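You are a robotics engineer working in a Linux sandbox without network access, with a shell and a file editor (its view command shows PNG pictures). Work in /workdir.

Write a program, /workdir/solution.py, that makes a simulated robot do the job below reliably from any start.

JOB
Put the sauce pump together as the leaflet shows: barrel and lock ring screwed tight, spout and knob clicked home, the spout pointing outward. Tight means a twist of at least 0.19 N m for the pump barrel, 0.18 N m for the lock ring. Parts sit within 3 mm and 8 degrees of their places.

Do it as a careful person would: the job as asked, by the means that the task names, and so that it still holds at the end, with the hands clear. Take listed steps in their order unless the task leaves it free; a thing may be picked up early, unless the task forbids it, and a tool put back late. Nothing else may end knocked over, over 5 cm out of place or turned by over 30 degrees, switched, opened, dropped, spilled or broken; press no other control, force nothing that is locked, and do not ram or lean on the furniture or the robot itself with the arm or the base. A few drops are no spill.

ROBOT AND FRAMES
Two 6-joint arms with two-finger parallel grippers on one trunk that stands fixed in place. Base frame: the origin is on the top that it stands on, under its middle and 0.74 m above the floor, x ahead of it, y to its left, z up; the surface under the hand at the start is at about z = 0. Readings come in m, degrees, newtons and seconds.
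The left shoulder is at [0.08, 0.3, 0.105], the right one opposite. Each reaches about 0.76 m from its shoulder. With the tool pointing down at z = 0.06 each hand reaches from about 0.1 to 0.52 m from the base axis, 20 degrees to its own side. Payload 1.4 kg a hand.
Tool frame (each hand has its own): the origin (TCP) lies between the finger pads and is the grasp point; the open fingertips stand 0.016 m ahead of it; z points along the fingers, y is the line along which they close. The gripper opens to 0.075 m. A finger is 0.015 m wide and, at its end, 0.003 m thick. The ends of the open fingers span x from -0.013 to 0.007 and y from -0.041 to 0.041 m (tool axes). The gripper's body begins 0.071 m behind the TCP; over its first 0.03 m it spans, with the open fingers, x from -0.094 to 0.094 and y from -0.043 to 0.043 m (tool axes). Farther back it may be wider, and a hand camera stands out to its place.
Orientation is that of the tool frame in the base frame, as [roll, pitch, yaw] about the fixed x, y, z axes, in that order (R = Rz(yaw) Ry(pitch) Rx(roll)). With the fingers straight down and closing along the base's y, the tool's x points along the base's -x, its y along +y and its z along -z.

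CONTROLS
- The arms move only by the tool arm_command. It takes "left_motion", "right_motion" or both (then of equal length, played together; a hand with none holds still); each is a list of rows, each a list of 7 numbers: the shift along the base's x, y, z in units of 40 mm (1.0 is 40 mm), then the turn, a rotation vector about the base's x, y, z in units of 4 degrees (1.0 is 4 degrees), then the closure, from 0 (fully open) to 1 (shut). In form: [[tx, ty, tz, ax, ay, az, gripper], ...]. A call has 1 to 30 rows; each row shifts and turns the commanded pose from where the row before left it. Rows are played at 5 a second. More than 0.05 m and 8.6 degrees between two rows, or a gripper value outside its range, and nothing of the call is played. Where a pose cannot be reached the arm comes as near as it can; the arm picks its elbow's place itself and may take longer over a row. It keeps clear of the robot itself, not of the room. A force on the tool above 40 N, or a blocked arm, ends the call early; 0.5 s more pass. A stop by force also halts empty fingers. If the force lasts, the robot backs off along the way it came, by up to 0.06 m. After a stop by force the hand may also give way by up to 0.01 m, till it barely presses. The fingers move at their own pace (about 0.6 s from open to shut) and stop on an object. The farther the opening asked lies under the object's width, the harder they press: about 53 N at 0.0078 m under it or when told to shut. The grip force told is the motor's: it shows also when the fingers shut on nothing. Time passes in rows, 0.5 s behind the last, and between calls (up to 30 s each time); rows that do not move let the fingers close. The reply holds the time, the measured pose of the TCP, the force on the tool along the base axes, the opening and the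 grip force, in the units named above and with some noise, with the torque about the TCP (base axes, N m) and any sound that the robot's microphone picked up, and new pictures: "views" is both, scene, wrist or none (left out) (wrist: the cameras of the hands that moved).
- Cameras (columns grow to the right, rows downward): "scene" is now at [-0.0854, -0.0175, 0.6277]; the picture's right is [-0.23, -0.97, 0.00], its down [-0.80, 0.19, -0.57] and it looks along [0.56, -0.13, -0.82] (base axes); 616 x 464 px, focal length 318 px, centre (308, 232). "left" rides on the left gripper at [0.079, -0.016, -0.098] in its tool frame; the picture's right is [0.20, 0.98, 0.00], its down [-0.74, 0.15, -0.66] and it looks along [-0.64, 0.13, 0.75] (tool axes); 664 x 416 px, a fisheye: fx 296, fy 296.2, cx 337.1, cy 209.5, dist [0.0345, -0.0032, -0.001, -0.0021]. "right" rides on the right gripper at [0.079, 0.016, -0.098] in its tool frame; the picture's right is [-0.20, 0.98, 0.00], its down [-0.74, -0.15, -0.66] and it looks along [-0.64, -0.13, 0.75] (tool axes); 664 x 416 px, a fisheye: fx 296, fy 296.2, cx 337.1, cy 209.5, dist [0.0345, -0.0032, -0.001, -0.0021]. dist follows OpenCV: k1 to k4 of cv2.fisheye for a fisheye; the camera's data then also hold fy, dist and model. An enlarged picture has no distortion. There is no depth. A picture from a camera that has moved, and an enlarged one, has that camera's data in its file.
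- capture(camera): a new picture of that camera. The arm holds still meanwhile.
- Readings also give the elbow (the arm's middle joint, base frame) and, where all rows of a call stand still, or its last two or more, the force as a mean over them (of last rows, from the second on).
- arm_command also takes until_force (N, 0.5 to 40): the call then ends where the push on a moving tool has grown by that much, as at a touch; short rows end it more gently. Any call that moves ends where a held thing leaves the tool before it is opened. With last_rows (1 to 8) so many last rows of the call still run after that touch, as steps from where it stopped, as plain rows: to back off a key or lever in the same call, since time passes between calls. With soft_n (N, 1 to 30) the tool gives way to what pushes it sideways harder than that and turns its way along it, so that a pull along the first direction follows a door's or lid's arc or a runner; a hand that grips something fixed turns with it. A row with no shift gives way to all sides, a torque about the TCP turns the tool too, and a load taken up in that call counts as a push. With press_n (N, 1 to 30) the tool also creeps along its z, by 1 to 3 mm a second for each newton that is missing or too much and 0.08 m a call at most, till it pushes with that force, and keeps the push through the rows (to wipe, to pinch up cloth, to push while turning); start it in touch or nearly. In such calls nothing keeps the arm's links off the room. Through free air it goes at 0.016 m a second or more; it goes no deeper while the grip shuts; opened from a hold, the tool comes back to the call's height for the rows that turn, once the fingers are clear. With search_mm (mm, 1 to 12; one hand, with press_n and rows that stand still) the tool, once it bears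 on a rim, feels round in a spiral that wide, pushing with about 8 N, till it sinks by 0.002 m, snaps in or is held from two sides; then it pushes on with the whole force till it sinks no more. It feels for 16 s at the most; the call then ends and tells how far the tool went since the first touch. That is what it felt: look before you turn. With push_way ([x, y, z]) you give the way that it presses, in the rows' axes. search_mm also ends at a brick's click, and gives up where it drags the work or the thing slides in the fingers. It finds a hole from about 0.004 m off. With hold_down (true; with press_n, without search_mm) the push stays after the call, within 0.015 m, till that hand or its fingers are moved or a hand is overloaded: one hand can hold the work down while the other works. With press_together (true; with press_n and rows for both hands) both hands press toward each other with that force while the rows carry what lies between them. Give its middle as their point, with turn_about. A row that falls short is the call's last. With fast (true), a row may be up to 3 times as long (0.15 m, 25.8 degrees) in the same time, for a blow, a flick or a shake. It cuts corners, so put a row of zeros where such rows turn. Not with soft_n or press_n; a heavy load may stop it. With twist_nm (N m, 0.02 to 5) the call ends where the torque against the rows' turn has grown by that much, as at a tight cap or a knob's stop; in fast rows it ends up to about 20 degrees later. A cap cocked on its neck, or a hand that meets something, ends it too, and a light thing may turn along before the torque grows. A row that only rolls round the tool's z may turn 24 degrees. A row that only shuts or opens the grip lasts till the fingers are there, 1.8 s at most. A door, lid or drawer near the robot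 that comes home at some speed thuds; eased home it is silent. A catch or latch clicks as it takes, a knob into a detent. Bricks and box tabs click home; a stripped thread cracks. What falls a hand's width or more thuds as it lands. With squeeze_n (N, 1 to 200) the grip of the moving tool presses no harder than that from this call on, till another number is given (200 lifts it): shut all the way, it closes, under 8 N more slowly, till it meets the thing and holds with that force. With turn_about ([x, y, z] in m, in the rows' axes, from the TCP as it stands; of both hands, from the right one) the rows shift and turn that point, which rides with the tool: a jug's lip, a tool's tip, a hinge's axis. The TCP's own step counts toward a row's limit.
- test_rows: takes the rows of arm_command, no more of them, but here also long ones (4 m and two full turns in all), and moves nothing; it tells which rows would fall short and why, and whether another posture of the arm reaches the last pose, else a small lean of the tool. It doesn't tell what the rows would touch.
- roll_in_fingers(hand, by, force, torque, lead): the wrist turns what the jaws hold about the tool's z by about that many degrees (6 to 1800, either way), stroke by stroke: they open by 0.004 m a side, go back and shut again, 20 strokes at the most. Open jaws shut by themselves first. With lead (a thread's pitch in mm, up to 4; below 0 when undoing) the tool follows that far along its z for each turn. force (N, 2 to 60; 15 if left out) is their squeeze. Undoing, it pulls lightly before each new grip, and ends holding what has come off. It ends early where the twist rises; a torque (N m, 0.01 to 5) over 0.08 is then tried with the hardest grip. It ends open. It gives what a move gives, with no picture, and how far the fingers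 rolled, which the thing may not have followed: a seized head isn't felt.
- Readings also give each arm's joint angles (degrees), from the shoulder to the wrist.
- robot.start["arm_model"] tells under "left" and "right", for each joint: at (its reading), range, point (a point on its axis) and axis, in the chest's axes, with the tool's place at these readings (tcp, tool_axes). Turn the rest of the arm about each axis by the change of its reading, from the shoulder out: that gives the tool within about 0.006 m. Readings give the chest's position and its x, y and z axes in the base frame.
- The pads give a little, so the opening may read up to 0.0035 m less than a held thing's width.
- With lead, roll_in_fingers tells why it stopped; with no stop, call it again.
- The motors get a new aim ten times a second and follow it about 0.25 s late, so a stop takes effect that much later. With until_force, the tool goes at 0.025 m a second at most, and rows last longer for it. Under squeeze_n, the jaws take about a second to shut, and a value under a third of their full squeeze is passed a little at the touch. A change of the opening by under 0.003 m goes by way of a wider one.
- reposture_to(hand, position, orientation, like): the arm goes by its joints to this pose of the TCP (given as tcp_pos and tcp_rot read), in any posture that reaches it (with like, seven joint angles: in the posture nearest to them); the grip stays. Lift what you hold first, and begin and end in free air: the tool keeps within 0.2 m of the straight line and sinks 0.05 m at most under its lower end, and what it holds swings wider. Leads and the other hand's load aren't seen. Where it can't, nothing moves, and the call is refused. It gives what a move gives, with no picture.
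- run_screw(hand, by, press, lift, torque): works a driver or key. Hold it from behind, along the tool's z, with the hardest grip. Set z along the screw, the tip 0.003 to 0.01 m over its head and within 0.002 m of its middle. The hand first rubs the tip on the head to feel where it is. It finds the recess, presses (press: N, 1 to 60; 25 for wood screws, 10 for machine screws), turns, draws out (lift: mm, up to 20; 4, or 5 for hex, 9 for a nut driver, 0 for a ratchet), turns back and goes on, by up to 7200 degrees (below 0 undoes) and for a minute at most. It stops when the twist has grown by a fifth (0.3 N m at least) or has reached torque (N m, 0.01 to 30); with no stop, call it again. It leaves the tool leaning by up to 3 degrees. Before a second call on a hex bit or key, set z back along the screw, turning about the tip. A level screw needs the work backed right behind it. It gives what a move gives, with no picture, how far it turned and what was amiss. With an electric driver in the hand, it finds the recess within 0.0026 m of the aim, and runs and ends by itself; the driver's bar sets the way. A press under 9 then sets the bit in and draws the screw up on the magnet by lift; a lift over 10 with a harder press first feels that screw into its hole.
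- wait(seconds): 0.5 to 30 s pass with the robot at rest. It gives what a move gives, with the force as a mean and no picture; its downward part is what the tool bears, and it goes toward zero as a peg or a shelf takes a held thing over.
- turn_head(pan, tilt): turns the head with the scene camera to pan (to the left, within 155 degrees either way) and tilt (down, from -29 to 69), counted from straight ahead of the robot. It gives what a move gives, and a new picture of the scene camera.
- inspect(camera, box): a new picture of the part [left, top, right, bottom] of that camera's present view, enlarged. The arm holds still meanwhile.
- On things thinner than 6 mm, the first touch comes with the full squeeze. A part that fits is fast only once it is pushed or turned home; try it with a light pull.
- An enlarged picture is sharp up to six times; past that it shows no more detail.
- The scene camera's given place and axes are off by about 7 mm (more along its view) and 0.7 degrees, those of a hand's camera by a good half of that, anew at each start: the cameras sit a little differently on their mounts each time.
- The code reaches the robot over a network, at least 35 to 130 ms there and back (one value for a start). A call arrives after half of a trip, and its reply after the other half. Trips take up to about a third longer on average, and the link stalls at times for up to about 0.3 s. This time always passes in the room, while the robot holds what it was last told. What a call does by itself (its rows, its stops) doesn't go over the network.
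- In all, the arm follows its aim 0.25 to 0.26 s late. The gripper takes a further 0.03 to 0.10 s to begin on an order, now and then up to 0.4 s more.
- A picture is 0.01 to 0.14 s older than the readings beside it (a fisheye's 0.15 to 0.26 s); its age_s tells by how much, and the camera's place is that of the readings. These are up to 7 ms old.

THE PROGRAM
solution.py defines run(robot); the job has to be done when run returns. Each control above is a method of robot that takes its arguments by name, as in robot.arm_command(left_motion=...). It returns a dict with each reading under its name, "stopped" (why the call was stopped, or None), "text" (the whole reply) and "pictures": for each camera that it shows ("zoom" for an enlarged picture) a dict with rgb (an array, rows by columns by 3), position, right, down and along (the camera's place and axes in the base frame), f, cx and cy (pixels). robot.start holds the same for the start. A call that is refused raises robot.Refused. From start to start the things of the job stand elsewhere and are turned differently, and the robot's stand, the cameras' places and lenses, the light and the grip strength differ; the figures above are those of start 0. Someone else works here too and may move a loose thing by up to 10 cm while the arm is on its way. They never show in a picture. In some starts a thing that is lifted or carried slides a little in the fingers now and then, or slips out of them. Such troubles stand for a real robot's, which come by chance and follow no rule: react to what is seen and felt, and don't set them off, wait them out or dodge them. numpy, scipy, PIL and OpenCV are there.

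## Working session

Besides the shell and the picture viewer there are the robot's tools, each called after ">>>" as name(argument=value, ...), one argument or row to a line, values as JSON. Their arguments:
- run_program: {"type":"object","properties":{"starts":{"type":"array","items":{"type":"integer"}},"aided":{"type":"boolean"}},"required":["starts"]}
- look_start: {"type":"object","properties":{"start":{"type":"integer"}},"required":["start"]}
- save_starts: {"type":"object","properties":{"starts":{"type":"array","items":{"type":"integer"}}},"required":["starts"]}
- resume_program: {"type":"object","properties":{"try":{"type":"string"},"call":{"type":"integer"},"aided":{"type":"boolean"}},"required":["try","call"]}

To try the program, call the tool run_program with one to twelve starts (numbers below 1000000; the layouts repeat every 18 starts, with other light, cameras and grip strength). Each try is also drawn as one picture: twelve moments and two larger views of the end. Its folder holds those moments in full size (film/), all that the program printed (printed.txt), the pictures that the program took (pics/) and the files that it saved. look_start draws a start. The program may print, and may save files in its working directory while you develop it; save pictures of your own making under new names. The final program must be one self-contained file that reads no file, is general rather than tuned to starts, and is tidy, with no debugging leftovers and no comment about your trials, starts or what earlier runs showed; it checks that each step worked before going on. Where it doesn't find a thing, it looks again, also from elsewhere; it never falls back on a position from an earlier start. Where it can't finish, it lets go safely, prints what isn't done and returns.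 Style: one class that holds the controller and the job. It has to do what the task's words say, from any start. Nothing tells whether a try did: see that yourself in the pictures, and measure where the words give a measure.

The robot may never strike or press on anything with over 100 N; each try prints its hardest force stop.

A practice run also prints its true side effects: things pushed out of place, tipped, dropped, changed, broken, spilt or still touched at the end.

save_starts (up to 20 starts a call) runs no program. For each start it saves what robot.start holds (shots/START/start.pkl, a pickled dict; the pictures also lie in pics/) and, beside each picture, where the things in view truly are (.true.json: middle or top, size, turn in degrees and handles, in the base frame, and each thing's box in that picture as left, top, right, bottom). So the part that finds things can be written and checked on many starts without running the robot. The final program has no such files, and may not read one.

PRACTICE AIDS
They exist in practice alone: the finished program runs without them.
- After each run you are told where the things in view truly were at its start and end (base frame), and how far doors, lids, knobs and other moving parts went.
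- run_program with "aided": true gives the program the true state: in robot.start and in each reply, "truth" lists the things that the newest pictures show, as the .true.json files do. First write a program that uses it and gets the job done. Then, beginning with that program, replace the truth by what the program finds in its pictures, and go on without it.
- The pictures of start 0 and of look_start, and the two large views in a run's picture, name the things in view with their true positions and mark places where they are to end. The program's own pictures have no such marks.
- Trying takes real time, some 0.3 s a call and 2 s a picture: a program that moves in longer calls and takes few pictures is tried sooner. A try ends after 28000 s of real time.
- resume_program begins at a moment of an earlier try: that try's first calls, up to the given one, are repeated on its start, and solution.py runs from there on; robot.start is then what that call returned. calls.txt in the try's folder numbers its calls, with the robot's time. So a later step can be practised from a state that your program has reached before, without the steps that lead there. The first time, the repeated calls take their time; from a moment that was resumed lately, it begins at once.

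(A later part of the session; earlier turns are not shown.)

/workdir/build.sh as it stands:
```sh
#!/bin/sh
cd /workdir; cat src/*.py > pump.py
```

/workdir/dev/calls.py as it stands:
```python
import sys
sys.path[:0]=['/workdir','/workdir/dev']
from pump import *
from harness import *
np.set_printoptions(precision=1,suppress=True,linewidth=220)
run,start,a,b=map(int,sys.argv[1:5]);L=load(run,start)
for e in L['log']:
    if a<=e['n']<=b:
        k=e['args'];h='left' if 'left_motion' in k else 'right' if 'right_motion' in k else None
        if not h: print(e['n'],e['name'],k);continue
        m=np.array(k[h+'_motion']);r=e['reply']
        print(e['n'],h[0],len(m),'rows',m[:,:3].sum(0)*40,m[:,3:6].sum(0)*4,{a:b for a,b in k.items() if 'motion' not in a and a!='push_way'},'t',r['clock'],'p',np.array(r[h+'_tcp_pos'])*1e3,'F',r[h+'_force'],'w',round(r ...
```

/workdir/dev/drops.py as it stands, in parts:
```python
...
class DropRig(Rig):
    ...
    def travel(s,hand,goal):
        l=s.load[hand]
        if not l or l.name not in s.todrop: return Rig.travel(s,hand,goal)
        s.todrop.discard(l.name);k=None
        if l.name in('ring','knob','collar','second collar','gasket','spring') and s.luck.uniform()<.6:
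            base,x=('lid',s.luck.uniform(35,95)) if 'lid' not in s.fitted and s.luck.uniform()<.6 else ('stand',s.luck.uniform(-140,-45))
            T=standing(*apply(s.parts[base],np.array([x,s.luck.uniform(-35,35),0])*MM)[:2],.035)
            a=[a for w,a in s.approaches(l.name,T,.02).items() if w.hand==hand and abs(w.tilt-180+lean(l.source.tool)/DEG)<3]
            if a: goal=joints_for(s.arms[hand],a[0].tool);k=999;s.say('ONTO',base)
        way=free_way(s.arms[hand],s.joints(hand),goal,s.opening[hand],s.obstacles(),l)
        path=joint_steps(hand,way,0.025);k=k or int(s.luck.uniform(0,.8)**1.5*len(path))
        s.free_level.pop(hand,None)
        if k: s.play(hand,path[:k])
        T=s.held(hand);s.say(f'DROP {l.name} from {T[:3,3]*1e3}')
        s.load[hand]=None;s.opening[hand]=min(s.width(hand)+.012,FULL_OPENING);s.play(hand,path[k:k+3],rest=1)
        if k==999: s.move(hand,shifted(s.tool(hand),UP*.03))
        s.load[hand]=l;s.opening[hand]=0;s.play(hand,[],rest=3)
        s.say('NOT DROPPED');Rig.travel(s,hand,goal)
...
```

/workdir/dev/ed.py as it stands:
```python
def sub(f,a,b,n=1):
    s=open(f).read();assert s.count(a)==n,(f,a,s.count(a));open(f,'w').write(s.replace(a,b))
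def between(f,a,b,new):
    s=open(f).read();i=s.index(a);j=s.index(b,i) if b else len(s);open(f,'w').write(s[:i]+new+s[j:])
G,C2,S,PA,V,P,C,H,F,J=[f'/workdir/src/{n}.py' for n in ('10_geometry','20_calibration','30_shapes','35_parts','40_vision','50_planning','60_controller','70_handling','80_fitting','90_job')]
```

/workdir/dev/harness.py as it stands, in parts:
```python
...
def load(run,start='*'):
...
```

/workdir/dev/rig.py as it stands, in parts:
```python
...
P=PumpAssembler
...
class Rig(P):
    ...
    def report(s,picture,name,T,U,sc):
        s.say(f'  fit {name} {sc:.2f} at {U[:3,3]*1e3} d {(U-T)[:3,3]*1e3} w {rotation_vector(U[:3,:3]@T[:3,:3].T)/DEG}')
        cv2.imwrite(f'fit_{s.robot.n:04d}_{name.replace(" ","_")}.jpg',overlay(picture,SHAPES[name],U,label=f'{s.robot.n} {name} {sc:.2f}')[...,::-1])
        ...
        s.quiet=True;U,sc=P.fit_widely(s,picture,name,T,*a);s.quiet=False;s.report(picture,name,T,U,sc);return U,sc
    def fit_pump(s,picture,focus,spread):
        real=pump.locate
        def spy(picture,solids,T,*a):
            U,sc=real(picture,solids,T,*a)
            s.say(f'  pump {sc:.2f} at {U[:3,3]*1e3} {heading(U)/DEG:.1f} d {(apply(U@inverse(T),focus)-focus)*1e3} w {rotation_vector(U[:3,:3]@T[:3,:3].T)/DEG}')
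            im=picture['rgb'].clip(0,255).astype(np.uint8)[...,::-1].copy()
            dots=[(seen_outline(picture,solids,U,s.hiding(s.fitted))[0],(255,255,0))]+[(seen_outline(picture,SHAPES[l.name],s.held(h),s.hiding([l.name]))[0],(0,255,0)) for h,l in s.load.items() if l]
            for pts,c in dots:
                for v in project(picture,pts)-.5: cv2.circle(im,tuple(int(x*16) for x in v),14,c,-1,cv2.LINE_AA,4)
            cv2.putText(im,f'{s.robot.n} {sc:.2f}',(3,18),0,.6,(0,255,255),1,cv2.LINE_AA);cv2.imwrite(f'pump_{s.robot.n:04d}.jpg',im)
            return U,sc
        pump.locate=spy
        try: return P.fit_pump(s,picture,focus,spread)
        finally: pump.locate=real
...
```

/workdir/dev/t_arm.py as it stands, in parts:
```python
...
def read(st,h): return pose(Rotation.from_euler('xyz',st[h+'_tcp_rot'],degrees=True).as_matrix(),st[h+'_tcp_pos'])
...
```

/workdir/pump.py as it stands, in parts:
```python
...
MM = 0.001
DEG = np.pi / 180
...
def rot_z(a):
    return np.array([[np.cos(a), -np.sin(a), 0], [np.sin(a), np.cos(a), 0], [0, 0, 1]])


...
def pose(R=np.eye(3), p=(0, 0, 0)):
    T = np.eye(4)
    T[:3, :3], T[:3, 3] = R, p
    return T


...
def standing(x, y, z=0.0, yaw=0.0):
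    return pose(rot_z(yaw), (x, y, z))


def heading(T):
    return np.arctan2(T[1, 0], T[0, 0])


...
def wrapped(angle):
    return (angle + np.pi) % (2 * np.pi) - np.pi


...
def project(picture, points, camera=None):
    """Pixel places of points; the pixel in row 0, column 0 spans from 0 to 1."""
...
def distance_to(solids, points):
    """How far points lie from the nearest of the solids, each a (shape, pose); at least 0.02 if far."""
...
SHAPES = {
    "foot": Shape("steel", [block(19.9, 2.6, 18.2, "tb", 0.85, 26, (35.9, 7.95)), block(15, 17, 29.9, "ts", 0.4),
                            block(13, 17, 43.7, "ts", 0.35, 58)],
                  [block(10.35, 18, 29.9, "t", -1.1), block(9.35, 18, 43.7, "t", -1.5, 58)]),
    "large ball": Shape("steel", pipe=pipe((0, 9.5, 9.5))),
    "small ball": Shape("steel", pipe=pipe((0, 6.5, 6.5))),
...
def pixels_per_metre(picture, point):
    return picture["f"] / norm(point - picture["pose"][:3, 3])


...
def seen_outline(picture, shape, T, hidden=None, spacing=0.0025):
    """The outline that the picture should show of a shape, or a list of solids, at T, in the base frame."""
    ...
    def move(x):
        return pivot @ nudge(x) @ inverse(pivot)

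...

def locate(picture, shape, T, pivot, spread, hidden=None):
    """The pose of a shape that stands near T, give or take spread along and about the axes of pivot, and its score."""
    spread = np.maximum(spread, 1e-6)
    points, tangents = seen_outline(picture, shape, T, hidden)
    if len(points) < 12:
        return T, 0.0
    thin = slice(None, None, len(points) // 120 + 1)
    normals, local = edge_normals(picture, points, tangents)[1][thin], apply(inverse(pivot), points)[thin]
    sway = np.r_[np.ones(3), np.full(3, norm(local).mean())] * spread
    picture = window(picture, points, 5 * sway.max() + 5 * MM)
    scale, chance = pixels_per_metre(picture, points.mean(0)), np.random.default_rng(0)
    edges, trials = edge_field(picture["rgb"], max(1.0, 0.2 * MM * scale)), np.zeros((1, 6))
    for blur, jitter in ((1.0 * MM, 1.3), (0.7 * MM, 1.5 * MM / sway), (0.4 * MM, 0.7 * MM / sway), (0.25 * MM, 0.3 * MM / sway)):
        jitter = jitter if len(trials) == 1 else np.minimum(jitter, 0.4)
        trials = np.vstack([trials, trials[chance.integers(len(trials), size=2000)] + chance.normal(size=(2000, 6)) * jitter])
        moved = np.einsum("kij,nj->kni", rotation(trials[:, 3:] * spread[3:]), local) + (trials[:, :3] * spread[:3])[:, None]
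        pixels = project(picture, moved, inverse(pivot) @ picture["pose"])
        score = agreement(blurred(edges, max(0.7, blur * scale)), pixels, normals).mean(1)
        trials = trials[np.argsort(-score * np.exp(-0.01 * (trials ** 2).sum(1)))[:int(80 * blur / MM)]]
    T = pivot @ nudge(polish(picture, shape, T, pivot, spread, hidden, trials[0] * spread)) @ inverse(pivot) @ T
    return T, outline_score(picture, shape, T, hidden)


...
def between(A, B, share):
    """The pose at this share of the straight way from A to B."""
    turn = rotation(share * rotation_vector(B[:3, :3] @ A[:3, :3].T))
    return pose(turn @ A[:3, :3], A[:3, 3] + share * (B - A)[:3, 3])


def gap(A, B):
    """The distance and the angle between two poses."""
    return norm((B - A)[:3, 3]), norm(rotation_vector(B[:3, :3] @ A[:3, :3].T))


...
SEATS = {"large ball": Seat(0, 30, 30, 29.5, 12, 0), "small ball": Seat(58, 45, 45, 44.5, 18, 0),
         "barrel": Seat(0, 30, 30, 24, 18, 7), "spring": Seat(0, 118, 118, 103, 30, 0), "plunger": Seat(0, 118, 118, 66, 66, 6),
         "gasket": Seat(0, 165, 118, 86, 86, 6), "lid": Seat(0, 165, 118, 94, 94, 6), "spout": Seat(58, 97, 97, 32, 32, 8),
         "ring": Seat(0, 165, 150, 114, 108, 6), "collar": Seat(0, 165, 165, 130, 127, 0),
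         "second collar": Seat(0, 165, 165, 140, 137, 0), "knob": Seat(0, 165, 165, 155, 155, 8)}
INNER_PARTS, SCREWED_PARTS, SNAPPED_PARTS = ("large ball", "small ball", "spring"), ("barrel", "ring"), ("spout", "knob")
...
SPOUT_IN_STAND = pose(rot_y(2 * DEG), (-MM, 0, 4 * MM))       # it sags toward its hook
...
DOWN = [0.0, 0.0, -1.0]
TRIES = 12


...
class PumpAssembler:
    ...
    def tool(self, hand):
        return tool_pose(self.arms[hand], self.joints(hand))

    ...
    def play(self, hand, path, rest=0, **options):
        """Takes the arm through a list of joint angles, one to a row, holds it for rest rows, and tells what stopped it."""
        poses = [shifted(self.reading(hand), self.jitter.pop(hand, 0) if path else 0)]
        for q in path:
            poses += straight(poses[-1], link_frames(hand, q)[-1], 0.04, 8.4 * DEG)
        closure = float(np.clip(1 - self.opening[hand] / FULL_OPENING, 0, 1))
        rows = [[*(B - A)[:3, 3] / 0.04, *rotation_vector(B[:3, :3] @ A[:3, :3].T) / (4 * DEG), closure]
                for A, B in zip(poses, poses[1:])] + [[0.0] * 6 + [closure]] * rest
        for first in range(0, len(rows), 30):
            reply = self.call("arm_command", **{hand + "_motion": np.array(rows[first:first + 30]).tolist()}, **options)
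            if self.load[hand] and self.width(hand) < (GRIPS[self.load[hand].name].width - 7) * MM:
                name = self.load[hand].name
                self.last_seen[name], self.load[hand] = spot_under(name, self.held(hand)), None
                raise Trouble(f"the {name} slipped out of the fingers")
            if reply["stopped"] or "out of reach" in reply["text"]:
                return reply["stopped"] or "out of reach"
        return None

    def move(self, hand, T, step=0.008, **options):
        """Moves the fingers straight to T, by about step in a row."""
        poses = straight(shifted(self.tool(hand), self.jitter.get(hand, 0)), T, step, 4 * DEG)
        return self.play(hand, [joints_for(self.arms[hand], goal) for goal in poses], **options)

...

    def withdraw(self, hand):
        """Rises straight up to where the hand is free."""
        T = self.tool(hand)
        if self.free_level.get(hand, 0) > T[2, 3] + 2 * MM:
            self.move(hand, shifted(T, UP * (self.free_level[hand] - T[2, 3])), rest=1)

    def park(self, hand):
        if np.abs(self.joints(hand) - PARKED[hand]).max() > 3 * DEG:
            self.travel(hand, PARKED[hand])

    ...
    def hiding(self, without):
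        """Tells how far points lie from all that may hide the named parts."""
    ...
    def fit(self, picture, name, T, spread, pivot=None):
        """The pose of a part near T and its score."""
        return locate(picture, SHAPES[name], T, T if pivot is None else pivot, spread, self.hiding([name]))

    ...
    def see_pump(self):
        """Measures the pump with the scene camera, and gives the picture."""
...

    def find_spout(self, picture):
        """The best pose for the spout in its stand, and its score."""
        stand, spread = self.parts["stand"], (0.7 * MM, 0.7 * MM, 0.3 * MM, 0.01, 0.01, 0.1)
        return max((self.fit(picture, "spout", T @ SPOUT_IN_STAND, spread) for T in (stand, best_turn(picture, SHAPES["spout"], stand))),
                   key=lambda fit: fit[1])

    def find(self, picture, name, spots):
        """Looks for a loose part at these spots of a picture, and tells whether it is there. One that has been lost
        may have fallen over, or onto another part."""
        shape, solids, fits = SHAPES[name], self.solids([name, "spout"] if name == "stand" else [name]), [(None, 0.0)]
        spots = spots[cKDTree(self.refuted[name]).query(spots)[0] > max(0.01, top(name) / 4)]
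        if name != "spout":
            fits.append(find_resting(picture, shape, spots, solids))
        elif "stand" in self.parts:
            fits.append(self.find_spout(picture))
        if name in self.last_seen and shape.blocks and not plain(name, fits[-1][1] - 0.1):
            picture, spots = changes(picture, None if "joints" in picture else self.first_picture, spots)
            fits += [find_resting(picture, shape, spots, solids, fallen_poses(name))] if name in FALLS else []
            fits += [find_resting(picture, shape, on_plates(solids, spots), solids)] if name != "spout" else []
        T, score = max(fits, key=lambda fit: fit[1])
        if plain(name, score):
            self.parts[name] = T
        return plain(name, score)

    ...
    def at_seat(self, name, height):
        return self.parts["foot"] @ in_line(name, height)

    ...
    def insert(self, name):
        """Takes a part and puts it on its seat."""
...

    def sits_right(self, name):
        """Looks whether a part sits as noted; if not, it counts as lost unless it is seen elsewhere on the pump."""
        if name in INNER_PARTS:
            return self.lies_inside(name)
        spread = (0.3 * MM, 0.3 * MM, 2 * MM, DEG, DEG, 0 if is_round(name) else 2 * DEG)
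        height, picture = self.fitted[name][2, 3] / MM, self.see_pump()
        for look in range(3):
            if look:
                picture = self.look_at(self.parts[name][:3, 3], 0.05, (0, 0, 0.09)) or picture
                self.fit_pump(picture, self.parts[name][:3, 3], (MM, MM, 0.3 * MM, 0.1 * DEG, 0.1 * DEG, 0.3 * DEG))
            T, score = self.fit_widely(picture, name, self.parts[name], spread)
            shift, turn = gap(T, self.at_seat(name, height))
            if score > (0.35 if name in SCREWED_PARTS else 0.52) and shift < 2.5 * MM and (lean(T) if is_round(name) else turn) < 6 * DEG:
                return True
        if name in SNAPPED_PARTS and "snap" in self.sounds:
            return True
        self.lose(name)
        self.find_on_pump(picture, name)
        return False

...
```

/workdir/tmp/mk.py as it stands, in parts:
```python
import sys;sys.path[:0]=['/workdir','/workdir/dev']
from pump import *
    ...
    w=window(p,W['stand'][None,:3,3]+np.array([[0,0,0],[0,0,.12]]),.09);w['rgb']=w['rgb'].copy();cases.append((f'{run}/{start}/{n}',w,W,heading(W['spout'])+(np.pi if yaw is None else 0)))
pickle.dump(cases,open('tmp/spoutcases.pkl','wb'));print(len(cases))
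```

```bash
cd /workdir && sed -n '/^def seen_outline/,/^def outline_score/p' pump.py | head -30; cat > tmp/t8.py <<'E'
import sys;sys.path[:0]=['/workdir','/workdir/dev']
from pump import *
import pickle,time
from multiprocessing import Pool
def span(picture,shape,T,hidden):
    points=seen_outline(picture,shape,T,hidden)[0]
    pixels=project(picture,points)/(3*MM*pixels_per_metre(picture,T[:3,3]))
    return len(np.unique(np.round(pixels),axis=0))
def job(c):
    d,p,W,yaw=c
    hidden=lambda pts:distance_to([(SHAPES[n],T) for n,T in W.items() if n!='spout'],pts)
    st=W['stand'];out=[];t=time.process_time()
    for a in range(0,360,15):
        T=st@standing(0,0,0,a*DEG)@SPOUT_IN_STAND;U,sc=locate(p,SHAPES['spout'],T,T,(0.7 * MM, 0.7 * MM, 0.3 * MM, 0.01, 0.01, 0.1),hidden);out.append((sc*span(p,SHAPES['spout'],U,hidden),sc,wrapped(heading(U)-yaw)/DEG))
    out.sort(reverse=True);o=next(o for o in out if abs(wrapped((o[2]-out[0][2])*DEG))>20*DEG)
    return f'{d} best {out[0][0]:.0f} {out[0][1]:.2f} at {out[0][2]:.0f}; other {o[0]:.0f} {o[1]:.2f} at {o[2]:.0f}  cpu {time.process_time()-t:.0f}'
with Pool(2) as P:
    for r in P.imap(job,pickle.load(open('tmp/spoutcases.pkl','rb'))): print(r,flush=True)
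E
OMP_NUM_THREADS=1 python3 tmp/t8.py | head -50
```

```text
def seen_outline(picture, shape, T, hidden=None, spacing=0.0025):
    """The outline that the picture should show of a shape, or a list of solids, at T, in the base frame."""
    eye = picture["pose"][:3, 3]
    points, tangents = (outline if isinstance(shape, Shape) else joint_outline)(shape, apply(inverse(T), eye), spacing)
    points, tangents = apply(T, points), tangents @ T[:3, :3].T
    pixels = project(picture, points)
    keep = ((pixels > 3) & (pixels < np.array(picture["rgb"].shape[1::-1]) - 3)).all(1)
    if hidden is not None:
        keep[keep] = hidden(sight_steps(points[keep], eye, 260)).min(1) > 0.3 * MM
    return points[keep], tangents[keep]


def polish(picture, shape, T, pivot, spread, hidden=None, x=np.zeros(6), reaches=(1.2 * MM, 0.7 * MM, 0.5 * MM)):
    """Moves the shape from T, along and about the axes of pivot, onto the edges nearest to it."""
    def move(x):
        return pivot @ nudge(x) @ inverse(pivot)

    for reach in reaches:
        points, tangents = seen_outline(picture, shape, move(x) @ T, hidden)
        if len(points) < 8:
            break
        rays, weights = nearest_edges(picture, points, tangents, reach)
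        depth, back = norm(points - picture["pose"][:3, 3]), inverse(move(x))

        def misses(x):
            M = move(x) @ back
            return off_line(picture["pose"], apply(M, points), tangents @ M[:3, :3].T, rays) * depth

        trust = weights ** 2 * min(0.25, 15 / len(points)) / EDGE_DOUBT ** 2
        slopes = np.stack([(misses(x + 0.01 * step) - misses(x)) / 0.01 for step in np.diag(spread)])
043_start306 best 66 0.80 at -0; other 54 0.62 at 71  cpu 5
043_start307 best 55 0.71 at -0; other 47 0.59 at 53  cpu 4
043_start308 best 64 0.76 at -0; other 51 0.57 at 84  cpu 5
043_start309 best 56 0.67 at -0; other 41 0.47 at 62  cpu 4
043_start310 best 69 0.82 at -0; other 52 0.59 at 32  cpu 5
043_start311 best 52 0.62 at -0; other 36 0.40 at 88  cpu 4
043_start312 best 49 0.59 at -4; other 42 0.49 at 17  cpu 4
043_start313 best 69 0.81 at -0; other 53 0.59 at -48  cpu 4
043_start314 best 67 0.75 at -0; other 48 0.54 at 32  cpu 5
043_start315 best 68 0.79 at 0; other 52 0.57 at 35  cpu 4
043_start316 best 63 0.79 at -0; other 48 0.56 at 87  cpu 5
043_start317 best 68 0.76 at -0; other 49 0.54 at 98  cpu 4
044_start400 best 67 0.79 at 0; other 49 0.57 at -77  cpu 4
044_start401 best 51 0.61 at 0; other 38 0.44 at 89  cpu 4
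044_start402 best 51 0.61 at -1; other 39 0.44 at -76  cpu 5
044_start403 best 67 0.77 at -0; other 50 0.57 at -48  cpu 4
044_start404 best 63 0.73 at 0; other 44 0.49 at 66  cpu 4
044_start405 best 68 0.79 at 0; other 48 0.57 at 32  cpu 6
045_start406 best 66 0.79 at -0; other 47 0.56 at 55  cpu 5
045_start407 best 64 0.75 at 0; other 45 0.52 at 99  cpu 5
045_start408 best 54 0.68 at -0; other 37 0.44 at -24  cpu 4
045_start409 best 65 0.75 at 0; other 52 0.59 at -82  cpu 4
045_start410 best 61 0.77 at -0; other 45 0.51 at 97  cpu 4
045_start411 best 72 0.80 at 0; other 49 0.52 at 66  cpu 4
45/406/657 best 61 0.75 at -9; other 51 0.57 at -66  cpu 4
44/402/714 best 56 0.61 at -0; other 44 0.51 at 31  cpu 4
```

```bash
cd /workdir && python3 - <<'E' | head -30
import glob,re
from collections import defaultdict
res=defaultdict(list);looks=defaultdict(int)
for d in sorted(glob.glob('runs/0[34]*_start*')):
    if int(d[5:8])<37: continue
    try: L=open(d+'/log.txt').read().split('\n')
    except: continue
    for i,l in enumerate(L):
        m=re.match(r'\[\d+\]\s+SITS ([a-z ]+) True',l)
        if m and m[1] not in('large ball','small ball','spring'):
            f=re.match(r'\[\d+\]\s+fit ([a-z ]+) (-?\d\.\d\d)',L[i-1])
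            if f: res[m[1]].append(float(f[2]))
            looks[m[1]]+=any('LOOK' in x for x in L[i-4:i])
for k,v in res.items(): print(k,len(v),'looks',looks[k],sorted(v)[:7])
E
grep -a -A22 "^\[810\]" runs/045_start406/log.txt | grep -a -v " find " | cut -c1-175 | sed -e 's/\["\(left\|right\) joints allow[^"]*", //' | head -30; python3 dev/calls.py 45 406 803 830 | cut -c1-200 | head -30
```

```text
barrel 34 looks 0 [0.63, 0.63, 0.64, 0.64, 0.64, 0.64, 0.65]
plunger 33 looks 0 [0.63, 0.64, 0.64, 0.66, 0.68, 0.68, 0.68]
gasket 32 looks 0 [0.78, 0.78, 0.78, 0.78, 0.79, 0.79, 0.8]
lid 32 looks 0 [0.77, 0.79, 0.79, 0.81, 0.81, 0.81, 0.82]
spout 27 looks 1 [0.28, 0.68, 0.68, 0.69, 0.7, 0.71, 0.71]
ring 25 looks 0 [0.48, 0.5, 0.52, 0.52, 0.52, 0.52, 0.52]
collar 25 looks 0 [0.83, 0.85, 0.85, 0.85, 0.85, 0.85, 0.85]
second collar 24 looks 0 [0.7, 0.72, 0.73, 0.73, 0.73, 0.73, 0.73]
knob 24 looks 0 [0.74, 0.74, 0.74, 0.74, 0.75, 0.75, 0.75]
[810]   fit ring 0.61 at [160.66  66.91 153.12] d [0.79 3.04 0.85] w [14.26 -3.63  0.18]
[810]   pump 0.64 at [157.7   60.89   0.  ] 73.0 d [-1.31 -0.38  0.  ] w [-0.03  0.03 -0.22]
[816]   fit ring 0.55 at [161.15  65.51 152.16] d [0.28 0.99 0.62] w [ 5.23 -1.55  0.07]
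[816]   pump 0.63 at [157.39  59.44  -0.26] 73.0 d [-1.64 -1.88 -0.25] w [-0.01  0.02 -0.25]
[820]   fit ring 0.55 at [160.66  64.87 150.99] d [0.17 0.65 0.72] w [ 4.46 -1.34  0.06]
[820]   pump 0.66 at [157.45  59.29  -0.05] 72.7 d [ 0.11 -0.09 -0.05] w [-0.02  0.02 -0.3 ]
[822] TROUBLE something is in the way of the right hand ['install', 'insert', 'insert', 'put_in', 'align', 'reach']
[823] SETDOWN merit 2.0 to [ 286.1  -317.32    0.  ] tilt 15 q [ -3.03 -10.22 137.53  38.4    4.79   9.37]
[826]   fit ring 0.70 at [ 295.08 -320.85   31.04] d [ 3.72 -0.93  3.94] w [ -4.97 -18.92   0.14]
[832]   fit ring 0.71 at [ 288.28 -318.35    0.  ] d [ 2.18 -1.04  0.  ] w [-0.  0.  0.]
[848]   pump 0.17 at [431.23 -72.46  -0.  ] -93.2 d [-0.24  0.01 -0.  ] w [-0.    0.    0.12]
[848]   pump 0.17 at [431.17 -72.45  -0.  ] -93.2 d [-0.3   0.01 -0.  ] w [-0.    0.    0.15]
[848]   pump 0.13 at [424.1  -73.34  -0.  ] -103.5 d [-7.37 -0.88 -0.  ] w [-0.   -0.    4.89]
[848]   pump 0.13 at [426.87 -69.45  -0.  ] -73.5 d [-4.6   3.02 -0.  ] w [ 0.   -0.    4.89]
[848] TROUBLE in start_over the pump is not where it was ['start_over', 'see_pump', 'fit_pump', 'fit_pump']
803 r 5 rows [  0.8  -2.7 -24.5] [0.1 0.3 0. ] {'until_force': 15} t 1498.1 p [164.3  57.8 179. ] F [0.2, 1.6, 5.0] w 48.3 q [74.5, 19.3, 0.0, 68.8, 76.2, 91.5, -0.6] None
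804 r 1 rows [-0.6  2.6 -0.6] [-0.2 -0.1 -0.1] {'until_force': 15} t 1498.9 p [163.9  58.3 178.9] F [-1.1, -4.9, 1.6] w 48.3 q [74.5, 19.7, 0.0, 68.3, 76.6, 91.5, -0.6] None
805 r 1 rows [-0.2  2.1 -0.5] [ 0.  -0.3 -0.3] {'until_force': 15} t 1499.7 p [162.9  58.7 178.7] F [-1.6, -2.9, 1.6] w 48.3 q [74.8, 19.9, 0.0, 68.0, 76.9, 91.7, -0.2] None
806 r 1 rows [ 0.4  0.8 -0.1] [ 0.3 -0.2  0.1] {'until_force': 15} t 1500.5 p [162.8  58.7 178. ] F [0.0, -0.3, 5.5] w 48.1 q [74.8, 20.2, 0.0, 67.8, 77.1, 91.7, -0.2] None
807 r 1 rows [0.9 1.7 0.4] [ 0.6 -0.2 -0. ] {'until_force': 15} t 1501.3 p [163.3  58.7 177.6] F [-0.4, -5.2, -0.1] w 48.1 q [74.7, 20.2, 0.0, 67.9, 77.0, 91.7, -0.4] None
808 r 1 rows [0.2 0.8 0.4] [ 0.6 -0.2 -0.1] {'until_force': 15} t 1502.2 p [164.   59.  177.8] F [-0.8, 0.6, 2.5] w 48.0 q [74.8, 19.6, 0.0, 68.7, 76.1, 92.0, -0.1] None
809 r 2 rows [0. 0. 0.] [0. 0. 0.] {} t 1503.2 p [164.5  62.6 177.6] F [0.4, 2.5, 3.8] w 48.0 q [74.8, 19.4, 0.0, 69.1, 74.9, 92.1, -0.1] None
810 inspect {'camera': 'right', 'box': [227, 0, 414, 273]}
811 r 4 rows [-0.6 -1.2  1.2] [-15.4   4.    0.7] {'until_force': 15} t 1505.7 p [165.5  64.4 179.7] F [-0.6, -4.5, 0.6] w 48.2 q [74.8, 28.9, 0.0, 54.5, 87.4, 92.1, -0.4] None
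812 r 3 rows [-1.8 -2.  -0.5] [-8.2  2.2  0.4] {'until_force': 15} t 1506.9 p [165.5  63.9 178.4] F [-1.0, -2.5, 4.8] w 48.2 q [74.8, 29.1, 0.0, 54.5, 87.5, 92.2, -0.4] None
813 r 3 rows [-1.8 -1.5  0.8] [-7.8  2.2  0.4] {'until_force': 15} t 1508.1 p [165.9  63.3 177.2] F [-0.5, -1.9, 6.9] w 48.2 q [74.7, 29.0, 0.0, 54.9, 87.3, 92.1, -0.4] None
814 r 2 rows [-2.2 -0.9  2. ] [-7.7  2.1  0.5] {'until_force': 15} t 1508.9 p [165.4  63.1 176.9] F [0.2, 1.5, 13.3] w 48.2 q [74.8, 28.7, 0.0, 55.5, 86.9, 92.1, -0.4] None
815 r 2 rows [0. 0. 0.] [0. 0. 0.] {} t 1509.9 p [165.4  62.8 177. ] F [0.3, 1.5, 13.5] w 48.2 q [74.8, 28.7, 0.0, 55.5, 87.0, 92.1, -0.4] None
816 inspect {'camera': 'right', 'box': [238, 11, 419, 287]}
817 r 4 rows [-2.9 -5.3 -1.4] [-13.1   3.6   0.5] {'until_force': 15} t 1511.9 p [164.9  62.6 176.8] F [-0.1, -2.5, 9.3] w 48.2 q [74.9, 29.1, 0.0, 55.0, 87.5, 92.2, -0.4] None
818 r 4 rows [-2.4 -5.1 -1.2] [-12.7   3.5   0.4] {'until_force': 15} t 1512.7 p [164.8  62.2 176. ] F [0.8, -1.7, 9.7] w 48.2 q [74.9, 28.6, 0.0, 55.9, 86.9, 92.1, -0.4] None
819 r 2 rows [0. 0. 0.] [0. 0. 0.] {} t 1513.7 p [164.8  61.8 175.2] F [0.6, 1.6, 12.3] w 47.8 q [74.8, 29.2, 0.0, 55.2, 87.6, 92.1, -0.4] None
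820 inspect {'camera': 'right', 'box': [237, 13, 419, 290]}
821 r 5 rows [ -4.7 -13.7  -6.8] [-16.9   4.7   0.9] {'until_force': 15} t 1515.7 p [163.7  61.8 174.7] F [0.6, 2.8, 13.3] w 47.8 q [75.0, 28.9, 0.0, 55.8, 87.2, 92.1, -0.6] None
822 r 5 rows [ -3.6 -13.7  -6.3] [-17.    4.5   0.6] {'until_force': 15} t 1516.5 p [163.9  61.1 173.8] F [-0.4, -2.4, 10.0] w 47.8 q [74.9, 28.7, 0.0, 56.3, 86.9, 92.0, -0.5] None
823 r 5 rows [ 0.2 -0.4 26.8] [ 0. -0.  0.] {} t 1517.3 p [163.4  61.2 173.7] F [-0.9, -2.5, 7.1] w 47.8 q [75.0, 28.7, 0.0, 56.2, 87.1, 92.0, -0.5] None
824 r 21 rows [ 117.8 -379.8 -122.4] [  3.1  -5.7 -88.2] {} t 1522.4 p [ 281.9 -320.3   45.8] F [-2.8, -0.5, -1.5] w 48.1 q [-3.4, -10.6, 0.0, 131.6, 46.3, 94.8, 8.8] None
825 r 1 rows [0. 0. 0.] [0. 0. 0.] {} t 1523.2 p [ 281.9 -320.3   45.9] F [-1.5, -0.1, -1.1] w 48.1 q [-3.4, -10.6, 0.0, 131.6, 46.3, 94.8, 8.8] None
826 inspect {'camera': 'right', 'box': [264, 117, 403, 255]}
827 r 3 rows [ -9.5   3.6 -10. ] [-0.  -1.6 -0.2] {'until_force': 15} t 1525.2 p [ 271.5 -317.9   35.6] F [1.9, -0.4, 0.2] w 48.1 q [-3.0, -13.8, 0.0, 136.5, 43.1, 94.8, 9.4] None
828 r 1 rows [0.9 1.2 0.3] [ 0.  -0.2  0. ] {'until_force': 15} t 1526.0 p [ 272.5 -317.    36.8] F [-1.0, -0.4, -0.8] w 48.1 q [-2.7, -13.7, 0.0, 136.3, 43.2, 94.8, 9.6] None
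829 r 9 rows [-0.1  0.2 -6.5] [ 0.  -0.1  0. ] {'until_force': 8} t 1528.5 p [ 273.1 -317.2   31.8] F [-0.3, 0.2, 1.2] w 48.1 q [-2.9, -13.1, 0.0, 137.0, 42.0, 94.8, 9.5] None
830 r 1 rows [0. 0. 0.] [0. 0. 0.] {} t 1529.5 p [ 273.4 -318.    31.5] F [0.2, 0.6, 0.5] w 65.0 q [-3.1, -13.5, 0.0, 137.4, 41.4, 94.8, 9.4] None
```

```bash
cd /workdir && python3 - <<'E' | cut -c1-330 | head -30
import sys
sys.path[:0]=['/workdir','/workdir/dev']
from pump import *
from harness import *
L=load(45,406)
for e in L['log']:
    if e['n'] in (811,821,823,824): print(e['n'],[l for l in e['reply']['text'].split('\n') if not l.startswith(('left_','right_','clock','chest','head','truth'))])
E
grep -n "free_level" pump.py
```

```text
811 ['right hand out of reach, approached as far as the arm can: row 3 (row 3: joint 4 at its end (1 is at the shoulder); short by 0.001 m and 4.0 degrees)', "right joints allow a turn about the tool's z of: [120.0, -120.0]"]
821 ['right hand out of reach, approached as far as the arm can: row 1 (row 1: joint 4 at its end (1 is at the shoulder); short by 0.001 m and 3.0 degrees)', "right joints allow a turn about the tool's z of: [120.0, -120.0]"]
823 ['right hand out of reach, approached as far as the arm can: row 1 (row 1: joint 4 at its end (1 is at the shoulder); short by 0.005 m and 0.0 degrees)', "right joints allow a turn about the tool's z of: [120.0, -120.0]"]
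824 ["right joints allow a turn about the tool's z of: [110.0, -140.0]"]
1300:        self.free_level = {}            # for a hand that has gone down to a part, the height at which it is free again
1385:        self.free_level.pop(hand, None)
1396:        self.free_level[hand] = T[2, 3]
1401:        if self.free_level.get(hand, 0) > T[2, 3] + 2 * MM:
1402:            self.move(hand, shifted(T, UP * (self.free_level[hand] - T[2, 3])), rest=1)
2011:        hand, tilt, first, length = max(ways, key=lambda way: way[3] - 4 * way[1] + 30 * (way[0] in self.free_level)
```

```bash
cd /workdir && python3 - <<'E'
import sys;sys.path.insert(0,'dev')
from ed import *
sub(C,'''        self.free_level = {}            # for a hand that has gone down to a part, the height at which it is free again
''','''        self.free_pose = {}             # for a hand that has gone down to a part, the pose in free air that it came from
''')
sub(C,"self.free_level.pop(hand, None)","self.free_pose.pop(hand, None)")
sub(C,"        self.free_level[hand] = T[2, 3]\n","        self.free_pose[hand] = T\n")
between(C,"    def withdraw(self, hand):","    def park(",'''    def withdraw(self, hand):
        """Rises straight up to where the hand is free; if its joints do not allow that, it turns as it was there."""
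        T = self.tool(hand)
        free = self.free_pose.get(hand, T)
        above = np.r_[T[:2, 3], free[2, 3]]
        if free[2, 3] > T[2, 3] + 2 * MM and self.move(hand, pose(T[:3, :3], above), rest=1) == OUT_OF_REACH:
            self.move(hand, pose(free[:3, :3], above), rest=1)

''')
sub(C,'''            if reply["stopped"] or "out of reach" in reply["text"]:
                return reply["stopped"] or "out of reach"
''','''            if reply["stopped"] or OUT_OF_REACH in reply["text"]:
                return reply["stopped"] or OUT_OF_REACH
''')
sub(C,"TRIES = 12\n",'OUT_OF_REACH = "out of reach"\nTRIES = 12\n')
sub(F,"way[0] in self.free_level","way[0] in self.free_pose")
between(C,"    def find_spout(self, picture):","    def find(self",'''    def fit_spout(self, picture, T):
        """The pose of the spout near T, turned about its tube as explains the most edges, and its score."""
        def explained(fit):
            return fit[1] * outline_length(picture, SHAPES["spout"], fit[0], self.hiding(["spout"]))

        spread = (0.7 * MM, 0.7 * MM, 0.3 * MM, 0.01, 0.01, 0.1)
        turned = [pose(rot_z(yaw * DEG) @ T[:3, :3], T[:3, 3]) for yaw in range(0, 360, 15)]
        return max((self.fit(picture, "spout", guess, spread) for guess in turned), key=explained)

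''')
sub(C,"fits.append(self.find_spout(picture))",'fits.append(self.fit_spout(picture, self.parts["stand"] @ SPOUT_IN_STAND))')
sub(V,"def locate(picture",'''def outline_length(picture, shape, T, hidden):
    """How much outline the picture shows of a shape at T; lines that lie on each other count once."""
    pixels = project(picture, seen_outline(picture, shape, T, hidden)[0])
    return len(np.unique(np.round(pixels / (3 * MM * pixels_per_metre(picture, T[:3, 3]))), axis=0))


def locate(picture''')
sub(J,'''        if name in SNAPPED_PARTS and "snap" in self.sounds:
            return True
''','''        if name in SNAPPED_PARTS and "snap" in self.sounds:
            return name != "spout" or self.points_outward()
''')
sub(J,"    def sits_right(self, name):",'''    def points_outward(self):
        picture = self.see_pump()
        seat = self.at_seat("spout", SEATS["spout"].home)
        return gap(self.fit_spout(picture, seat)[0], seat)[1] < 6 * DEG

    def sits_right(self, name):''')
sub('dev/drops.py',"s.free_level.pop","s.free_pose.pop")
sub('dev/rig.py',"    def fit_pump(s,picture,focus,spread):","""    def fit_spout(s,picture,T):
        s.quiet=True;U,sc=P.fit_spout(s,picture,T);s.quiet=False;s.report(picture,'spout',T,U,sc);return U,sc
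    def fit_pump(s,picture,focus,spread):""")
E
./build.sh; grep -n "SPOUT_IN_STAND" pump.py | cut -c1-170; grep -n "def best_turn" -A8 pump.py | head -12; grep -n "best_turn" pump.py | cut -c1-140
```

```text
1135:SPOUT_IN_STAND = pose(rot_y(2 * DEG), (-MM, 0, 4 * MM))       # it sags toward its hook
1597:            fits.append(self.fit_spout(picture, self.parts["stand"] @ SPOUT_IN_STAND))
1809:            return [self.parts["stand"] @ standing(0, 0, 0, yaw * DEG) @ SPOUT_IN_STAND for yaw in sorted(range(-180, 180, 15), key=abs)]
851:def best_turn(picture, shape, T):
852-    """The pose T, turned about its own z as fits the picture best."""
853-    picture = window(picture, T[None, :3, 3], extent(shape))
854-    field = blurred(edge_field(picture["rgb"], 1.0), max(0.7, 1.2 * MM * pixels_per_metre(picture, T[:3, 3])))
855-    points, tangents = outline(shape, UP, 0.005)
856-    poses = [T @ standing(0, 0, 0, turn) for turn in np.arange(0, 360, 2) * DEG]
857-    return max(poses, key=lambda T: agreement(field, *edge_normals(picture, apply(T, points), tangents @ T[:3, :3].T)).mean())
858-
859-
851:def best_turn(picture, shape, T):
928:            T = best_turn(picture, shape, T)
```

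```bash
cd /workdir && ls && ./build.sh && python3 dev/lint.py | head -30 && wc -l pump.py && cat tmp/t8.py | head -80
```

```text
__pycache__
build.sh
dev
old
pics
pump.py
runs
shots
solution.py
src
start0
tmp
tools.py
unused ['__init__']
twice []
2204 lines; over 120: 77 over 130: 26 max 148
2203 pump.py
import sys;sys.path[:0]=['/workdir','/workdir/dev']
from pump import *
import pickle,time
from multiprocessing import Pool
def span(picture,shape,T,hidden):
    points=seen_outline(picture,shape,T,hidden)[0]
    pixels=project(picture,points)/(3*MM*pixels_per_metre(picture,T[:3,3]))
    return len(np.unique(np.round(pixels),axis=0))
def job(c):
    d,p,W,yaw=c
    hidden=lambda pts:distance_to([(SHAPES[n],T) for n,T in W.items() if n!='spout'],pts)
    st=W['stand'];out=[];t=time.process_time()
    for a in range(0,360,15):
        T=st@standing(0,0,0,a*DEG)@SPOUT_IN_STAND;U,sc=locate(p,SHAPES['spout'],T,T,(0.7 * MM, 0.7 * MM, 0.3 * MM, 0.01, 0.01, 0.1),hidden);out.append((sc*span(p,SHAPES['spout'],U,hidden),sc,wrapped(heading(U)-yaw)/DEG))
    out.sort(reverse=True);o=next(o for o in out if abs(wrapped((o[2]-out[0][2])*DEG))>20*DEG)
    return f'{d} best {out[0][0]:.0f} {out[0][1]:.2f} at {out[0][2]:.0f}; other {o[0]:.0f} {o[1]:.2f} at {o[2]:.0f}  cpu {time.process_time()-t:.0f}'
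with Pool(2) as P:
    for r in P.imap(job,pickle.load(open('tmp/spoutcases.pkl','rb'))): print(r,flush=True)
```

```bash
cd /workdir && cat src/80_fitting.py
```

```text
    # ------------------------------------------------------------ fitting and screwing

    def at_seat(self, name, height):
        return self.parts["foot"] @ in_line(name, height)

    def route(self, name):
        """The poses through which a part goes to its seat. The first is just before it enters: over the lid's hole,
        the plunger's rod or else the seat itself."""
        seat = SEATS[name]
        entrance, end = self.at_seat(name, seat.entry + 3), self.at_seat(name, seat.let_go)
        if name == "spout":
            entrance[:2, 3] = apply(self.parts["lid"], (seat.x * MM, 0, 0))[:2]
            return [entrance, shifted(entrance, -UP * 8 * MM), shifted(end, UP * 18 * MM), end]
        if seat.entry >= SEATS["ring"].entry:
            entrance[:2, 3] = apply(self.parts["plunger"], UP * top("plunger"))[:2]
        return [entrance, shifted(entrance, -UP * 8 * MM), end] if seat.entry - seat.let_go > 10 else [entrance, end]

    def view_work(self, hand, focus, points):
        """A hand's picture of those of the points that lie round the focus, and of what the hand holds."""
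        self.play(hand, [], rest=2)
        load = [apply(self.held(hand), SURFACES[self.load[hand].name])] if self.load[hand] else []
        picture = self.close_up(hand, np.vstack([points[norm(points - focus) < 0.08], *load]))
        if load and not (self.measure_load(hand, picture) and lean(self.held(hand)) < 20 * DEG):
            raise Trouble(f"the {self.load[hand].name} has turned in the fingers")
        return picture

    def sight_seat(self, hand):
        """The held part's route to its seat, from a picture that shows both."""
        name = self.load[hand].name
        focus = self.route(name)[0][:3, 3]
        self.fit_pump(self.view_work(hand, focus, self.pump_points()), focus, (MM, MM, 0.3 * MM, 0.1 * DEG, 0.1 * DEG, 0.3 * DEG))
        return self.route(name)

    def sight_stand(self, hand, place):
        """The held spout's route into its stand, where it is to be turned like place, from a picture that shows both."""
        stand = self.parts["stand"]
        self.stand_rests(self.view_work(hand, stand[:3, 3], apply(stand, SURFACES["stand"])))
        return [pose(place[:3, :3], self.parts["stand"][:3, 3] + UP * height * MM) for height in (37, 28, 4)]

    def align(self, hand, sight):
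        """Takes the held part to the start of the route that sight gives, and gives the route."""
        for _ in range(5):
            route = sight()
            goal = self.holding(hand, route[0])
            shift, turn = gap(self.tool(hand), goal)
            self.reach(hand, goal)
            if shift < 2 * MM and turn < 2 * DEG:
                return route
        raise Trouble(f"the {self.load[hand].name} cannot be lined up")

    def lower(self, hand, route, force, feel):
        """Lowers the held part along a route, pushing with force unless that is 0, and tells whether it has arrived.
        Where it sticks, it may feel for the way in."""
        beyond, (slack, sway) = 2 * MM * bool(force), MM * np.array((4, 10) if self.load[hand].name in SNAPPED_PARTS else (2, 4))
        for T in route[1:]:
            if (self.held(hand) - T)[2, 3] > -beyond:
                self.move(hand, self.holding(hand, shifted(T, -UP * beyond)), 1.5 * MM, until_force=max(force, 6), rest=2)
            if feel and (self.held(hand) - T)[2, 3] > slack:
                self.play(hand, [], rest=2, press_n=5, search_mm=3, push_way=DOWN)
                left = max((self.held(hand) - T)[2, 3] + beyond, 0)
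                self.move(hand, shifted(self.tool(hand), -UP * left), 1.5 * MM, until_force=max(force, 6), rest=2)
            miss = (self.held(hand) - T)[:3, 3]
            if miss[2] > slack or norm(miss[:2]) > sway:
                return "snap" in self.sounds
        return True

    def put_in(self, hand, sight, force):
        """Lines the held part up and lowers it, again and feeling its way if it sticks; tells whether it went in."""
        for attempt in range(5):
            route, self.sounds = self.align(hand, sight), ""
            if self.lower(hand, route, force, feel=attempt > 0):
                return True
            self.move(hand, shifted(self.tool(hand), UP * (route[0] - self.held(hand))[2, 3]), 0.003)
        return False

    def note_fitted(self, name):
        """Notes a part as sitting where it comes to rest when it is put in; the spout sets the lid straight."""
        for part in (name, "lid") if name == "spout" else (name,):
            self.fitted[part] = in_line(part, SEATS[part].let_go if part in SCREWED_PARTS else SEATS[part].home)
        self.place_pump(self.parts["foot"])

    def insert(self, name):
        """Takes a part and puts it on its seat."""
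        hand, put = self.fetch(name, self.at_seat(name, SEATS[name].let_go), seat_lift(name))
        self.hover_load(hand, put)
        if not self.put_in(hand, lambda: self.sight_seat(hand), SEATS[name].force):
            raise Trouble(f"the {name} does not go in")
        for push in (18, 28):
            if name in SNAPPED_PARTS and "snap" not in self.sounds:
                self.play(hand, [], rest=10, press_n=push, push_way=DOWN)
        self.release(hand, put.opening)
        self.note_fitted(name)

    def turn(self, hand, axis, angle, step, **options):
        """Turns the hand about the upright line through axis; tells how far it turned."""
        start, count, about = self.tool(hand), int(abs(angle) / step) + 1, standing(*axis[:2])
        self.play(hand, [joints_for(self.arms[hand], about @ standing(0, 0, 0, angle * share) @ inverse(about) @ start)
                         for share in np.arange(1, count + 1) / count], rest=2, **options)
        return wrapped(heading(self.tool(hand)) - heading(start) - angle / 2) + angle / 2

    def sweep(self, hand, name, tilt):
        """The longest range of turns through which the hand can screw the part: its start and its length in degrees."""
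        arm, obstacles, opening = self.arms[hand], self.obstacles([name]), GRIPS[name].width * MM + SCREW_SPARE
        free = []
        for turn in range(0, 360, 10):
            tool = standing(*self.parts[name][:3, 3]) @ grasp(name, turn, tilt)
            q, high = joints_for(arm, tool), obstacles[obstacles[:, 2] > tool[2, 3] - 0.018]
            free.append(joint_room(arm, q) > 4 * DEG and abs(q[5]) < 100 * DEG and hand_clearance(hand, tool, opening, high) > 6 * MM
                        and joint_room(arm, joints_for(arm, shifted(tool, UP * pick_lift(name)))) > 0 and arm_clearance(hand, q, obstacles) > 0.012)
        lengths = [next((k for k in range(19) if not free[(first - k) % 36]), 19) - 1 for first in range(36)]
        first = int(np.argmax(lengths))
        return first * 10, lengths[first] * 10

    def regrip(self, hand, name, turn, tilt):
        """Sees from above where the pump stands and how far a part is screwed down, and shuts the fingers on it."""
        def grip():
            return standing(*self.parts[name][:3, 3]) @ grasp(name, turn, tilt)

        focus = self.parts[name][:3, 3]
        self.set_opening(hand, GRIPS[name].width * MM + SCREW_SPARE)
        self.hover(hand, shifted(grip(), UP * pick_lift(name)))
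        picture = self.view_work(hand, focus, self.pump_points())
        self.fit_pump(picture, focus, (2 * MM, 2 * MM, 0.3 * MM, 0.1 * DEG, 0.1 * DEG, 2 * DEG))
        self.parts[name] = self.fit(picture, name, self.parts[name], (0.3 * MM, 0.3 * MM, 1.5 * MM, 0, 0, 0))[0]
        self.fitted[name] = in_line(name, (self.parts[name] - self.parts["foot"])[2, 3] / MM)
        self.move(hand, shifted(grip(), UP * pick_lift(name)))
        self.reach(hand, grip(), 0.8 * MM)
        self.shut(hand, name)

    def stroke(self, name, snug):
        """Turns a part clockwise, bearing down so that the pump does not turn on the bench: far and quickly, or, once it
        is snug, slowly and harder. Tells whether the twist stopped it."""
        ways = [(hand, tilt, *self.sweep(hand, name, tilt)) for hand in SIDE for tilt in (0, 5, 10, 15)]
        ways = [way for way in ways if way[3] >= 50]
        if not ways:
            raise Trouble(f"no hand has room to turn the {name}")
        hand, tilt, first, length = max(ways, key=lambda way: way[3] - 4 * way[1] + 30 * (way[0] in self.free_pose)
                                        + 30 * self.setbacks * self.chance.uniform())
        span, step, push, twist = (45, 2, 22, 0.35) if snug else (length, 7, 12, 0.15)
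        self.regrip(hand, name, first - (length - span) / 2, tilt)
        axis = self.parts[name][:3, 3]
        self.play(hand, [], rest=4, press_n=push, push_way=DOWN)
        turned = self.turn(hand, axis, -span * DEG, step * DEG, press_n=push, push_way=DOWN, twist_nm=twist)
        stuck = bool(self.state["stopped"])
        self.fitted[name] = shifted(self.fitted[name], UP * PITCH * turned / (2 * np.pi))
        self.place_pump(self.parts["foot"])
        self.set_opening(hand, GRIPS[name].width * MM + SCREW_SPARE)
        self.withdraw(hand)
        self.turn(hand, axis, -turned, 8 * DEG)
        return stuck

    def screw(self, name):
        """Screws a part that rests on its thread down tight."""
        snug = False
        for _ in range(30):
            snug, was_snug = self.stroke(name, snug), snug
            if snug and was_snug and self.fitted[name][2, 3] < (SEATS[name].home + 2) * MM:
                self.fitted[name] = in_line(name, SEATS[name].home)
                return
        raise Trouble(f"the {name} does not come tight")
```

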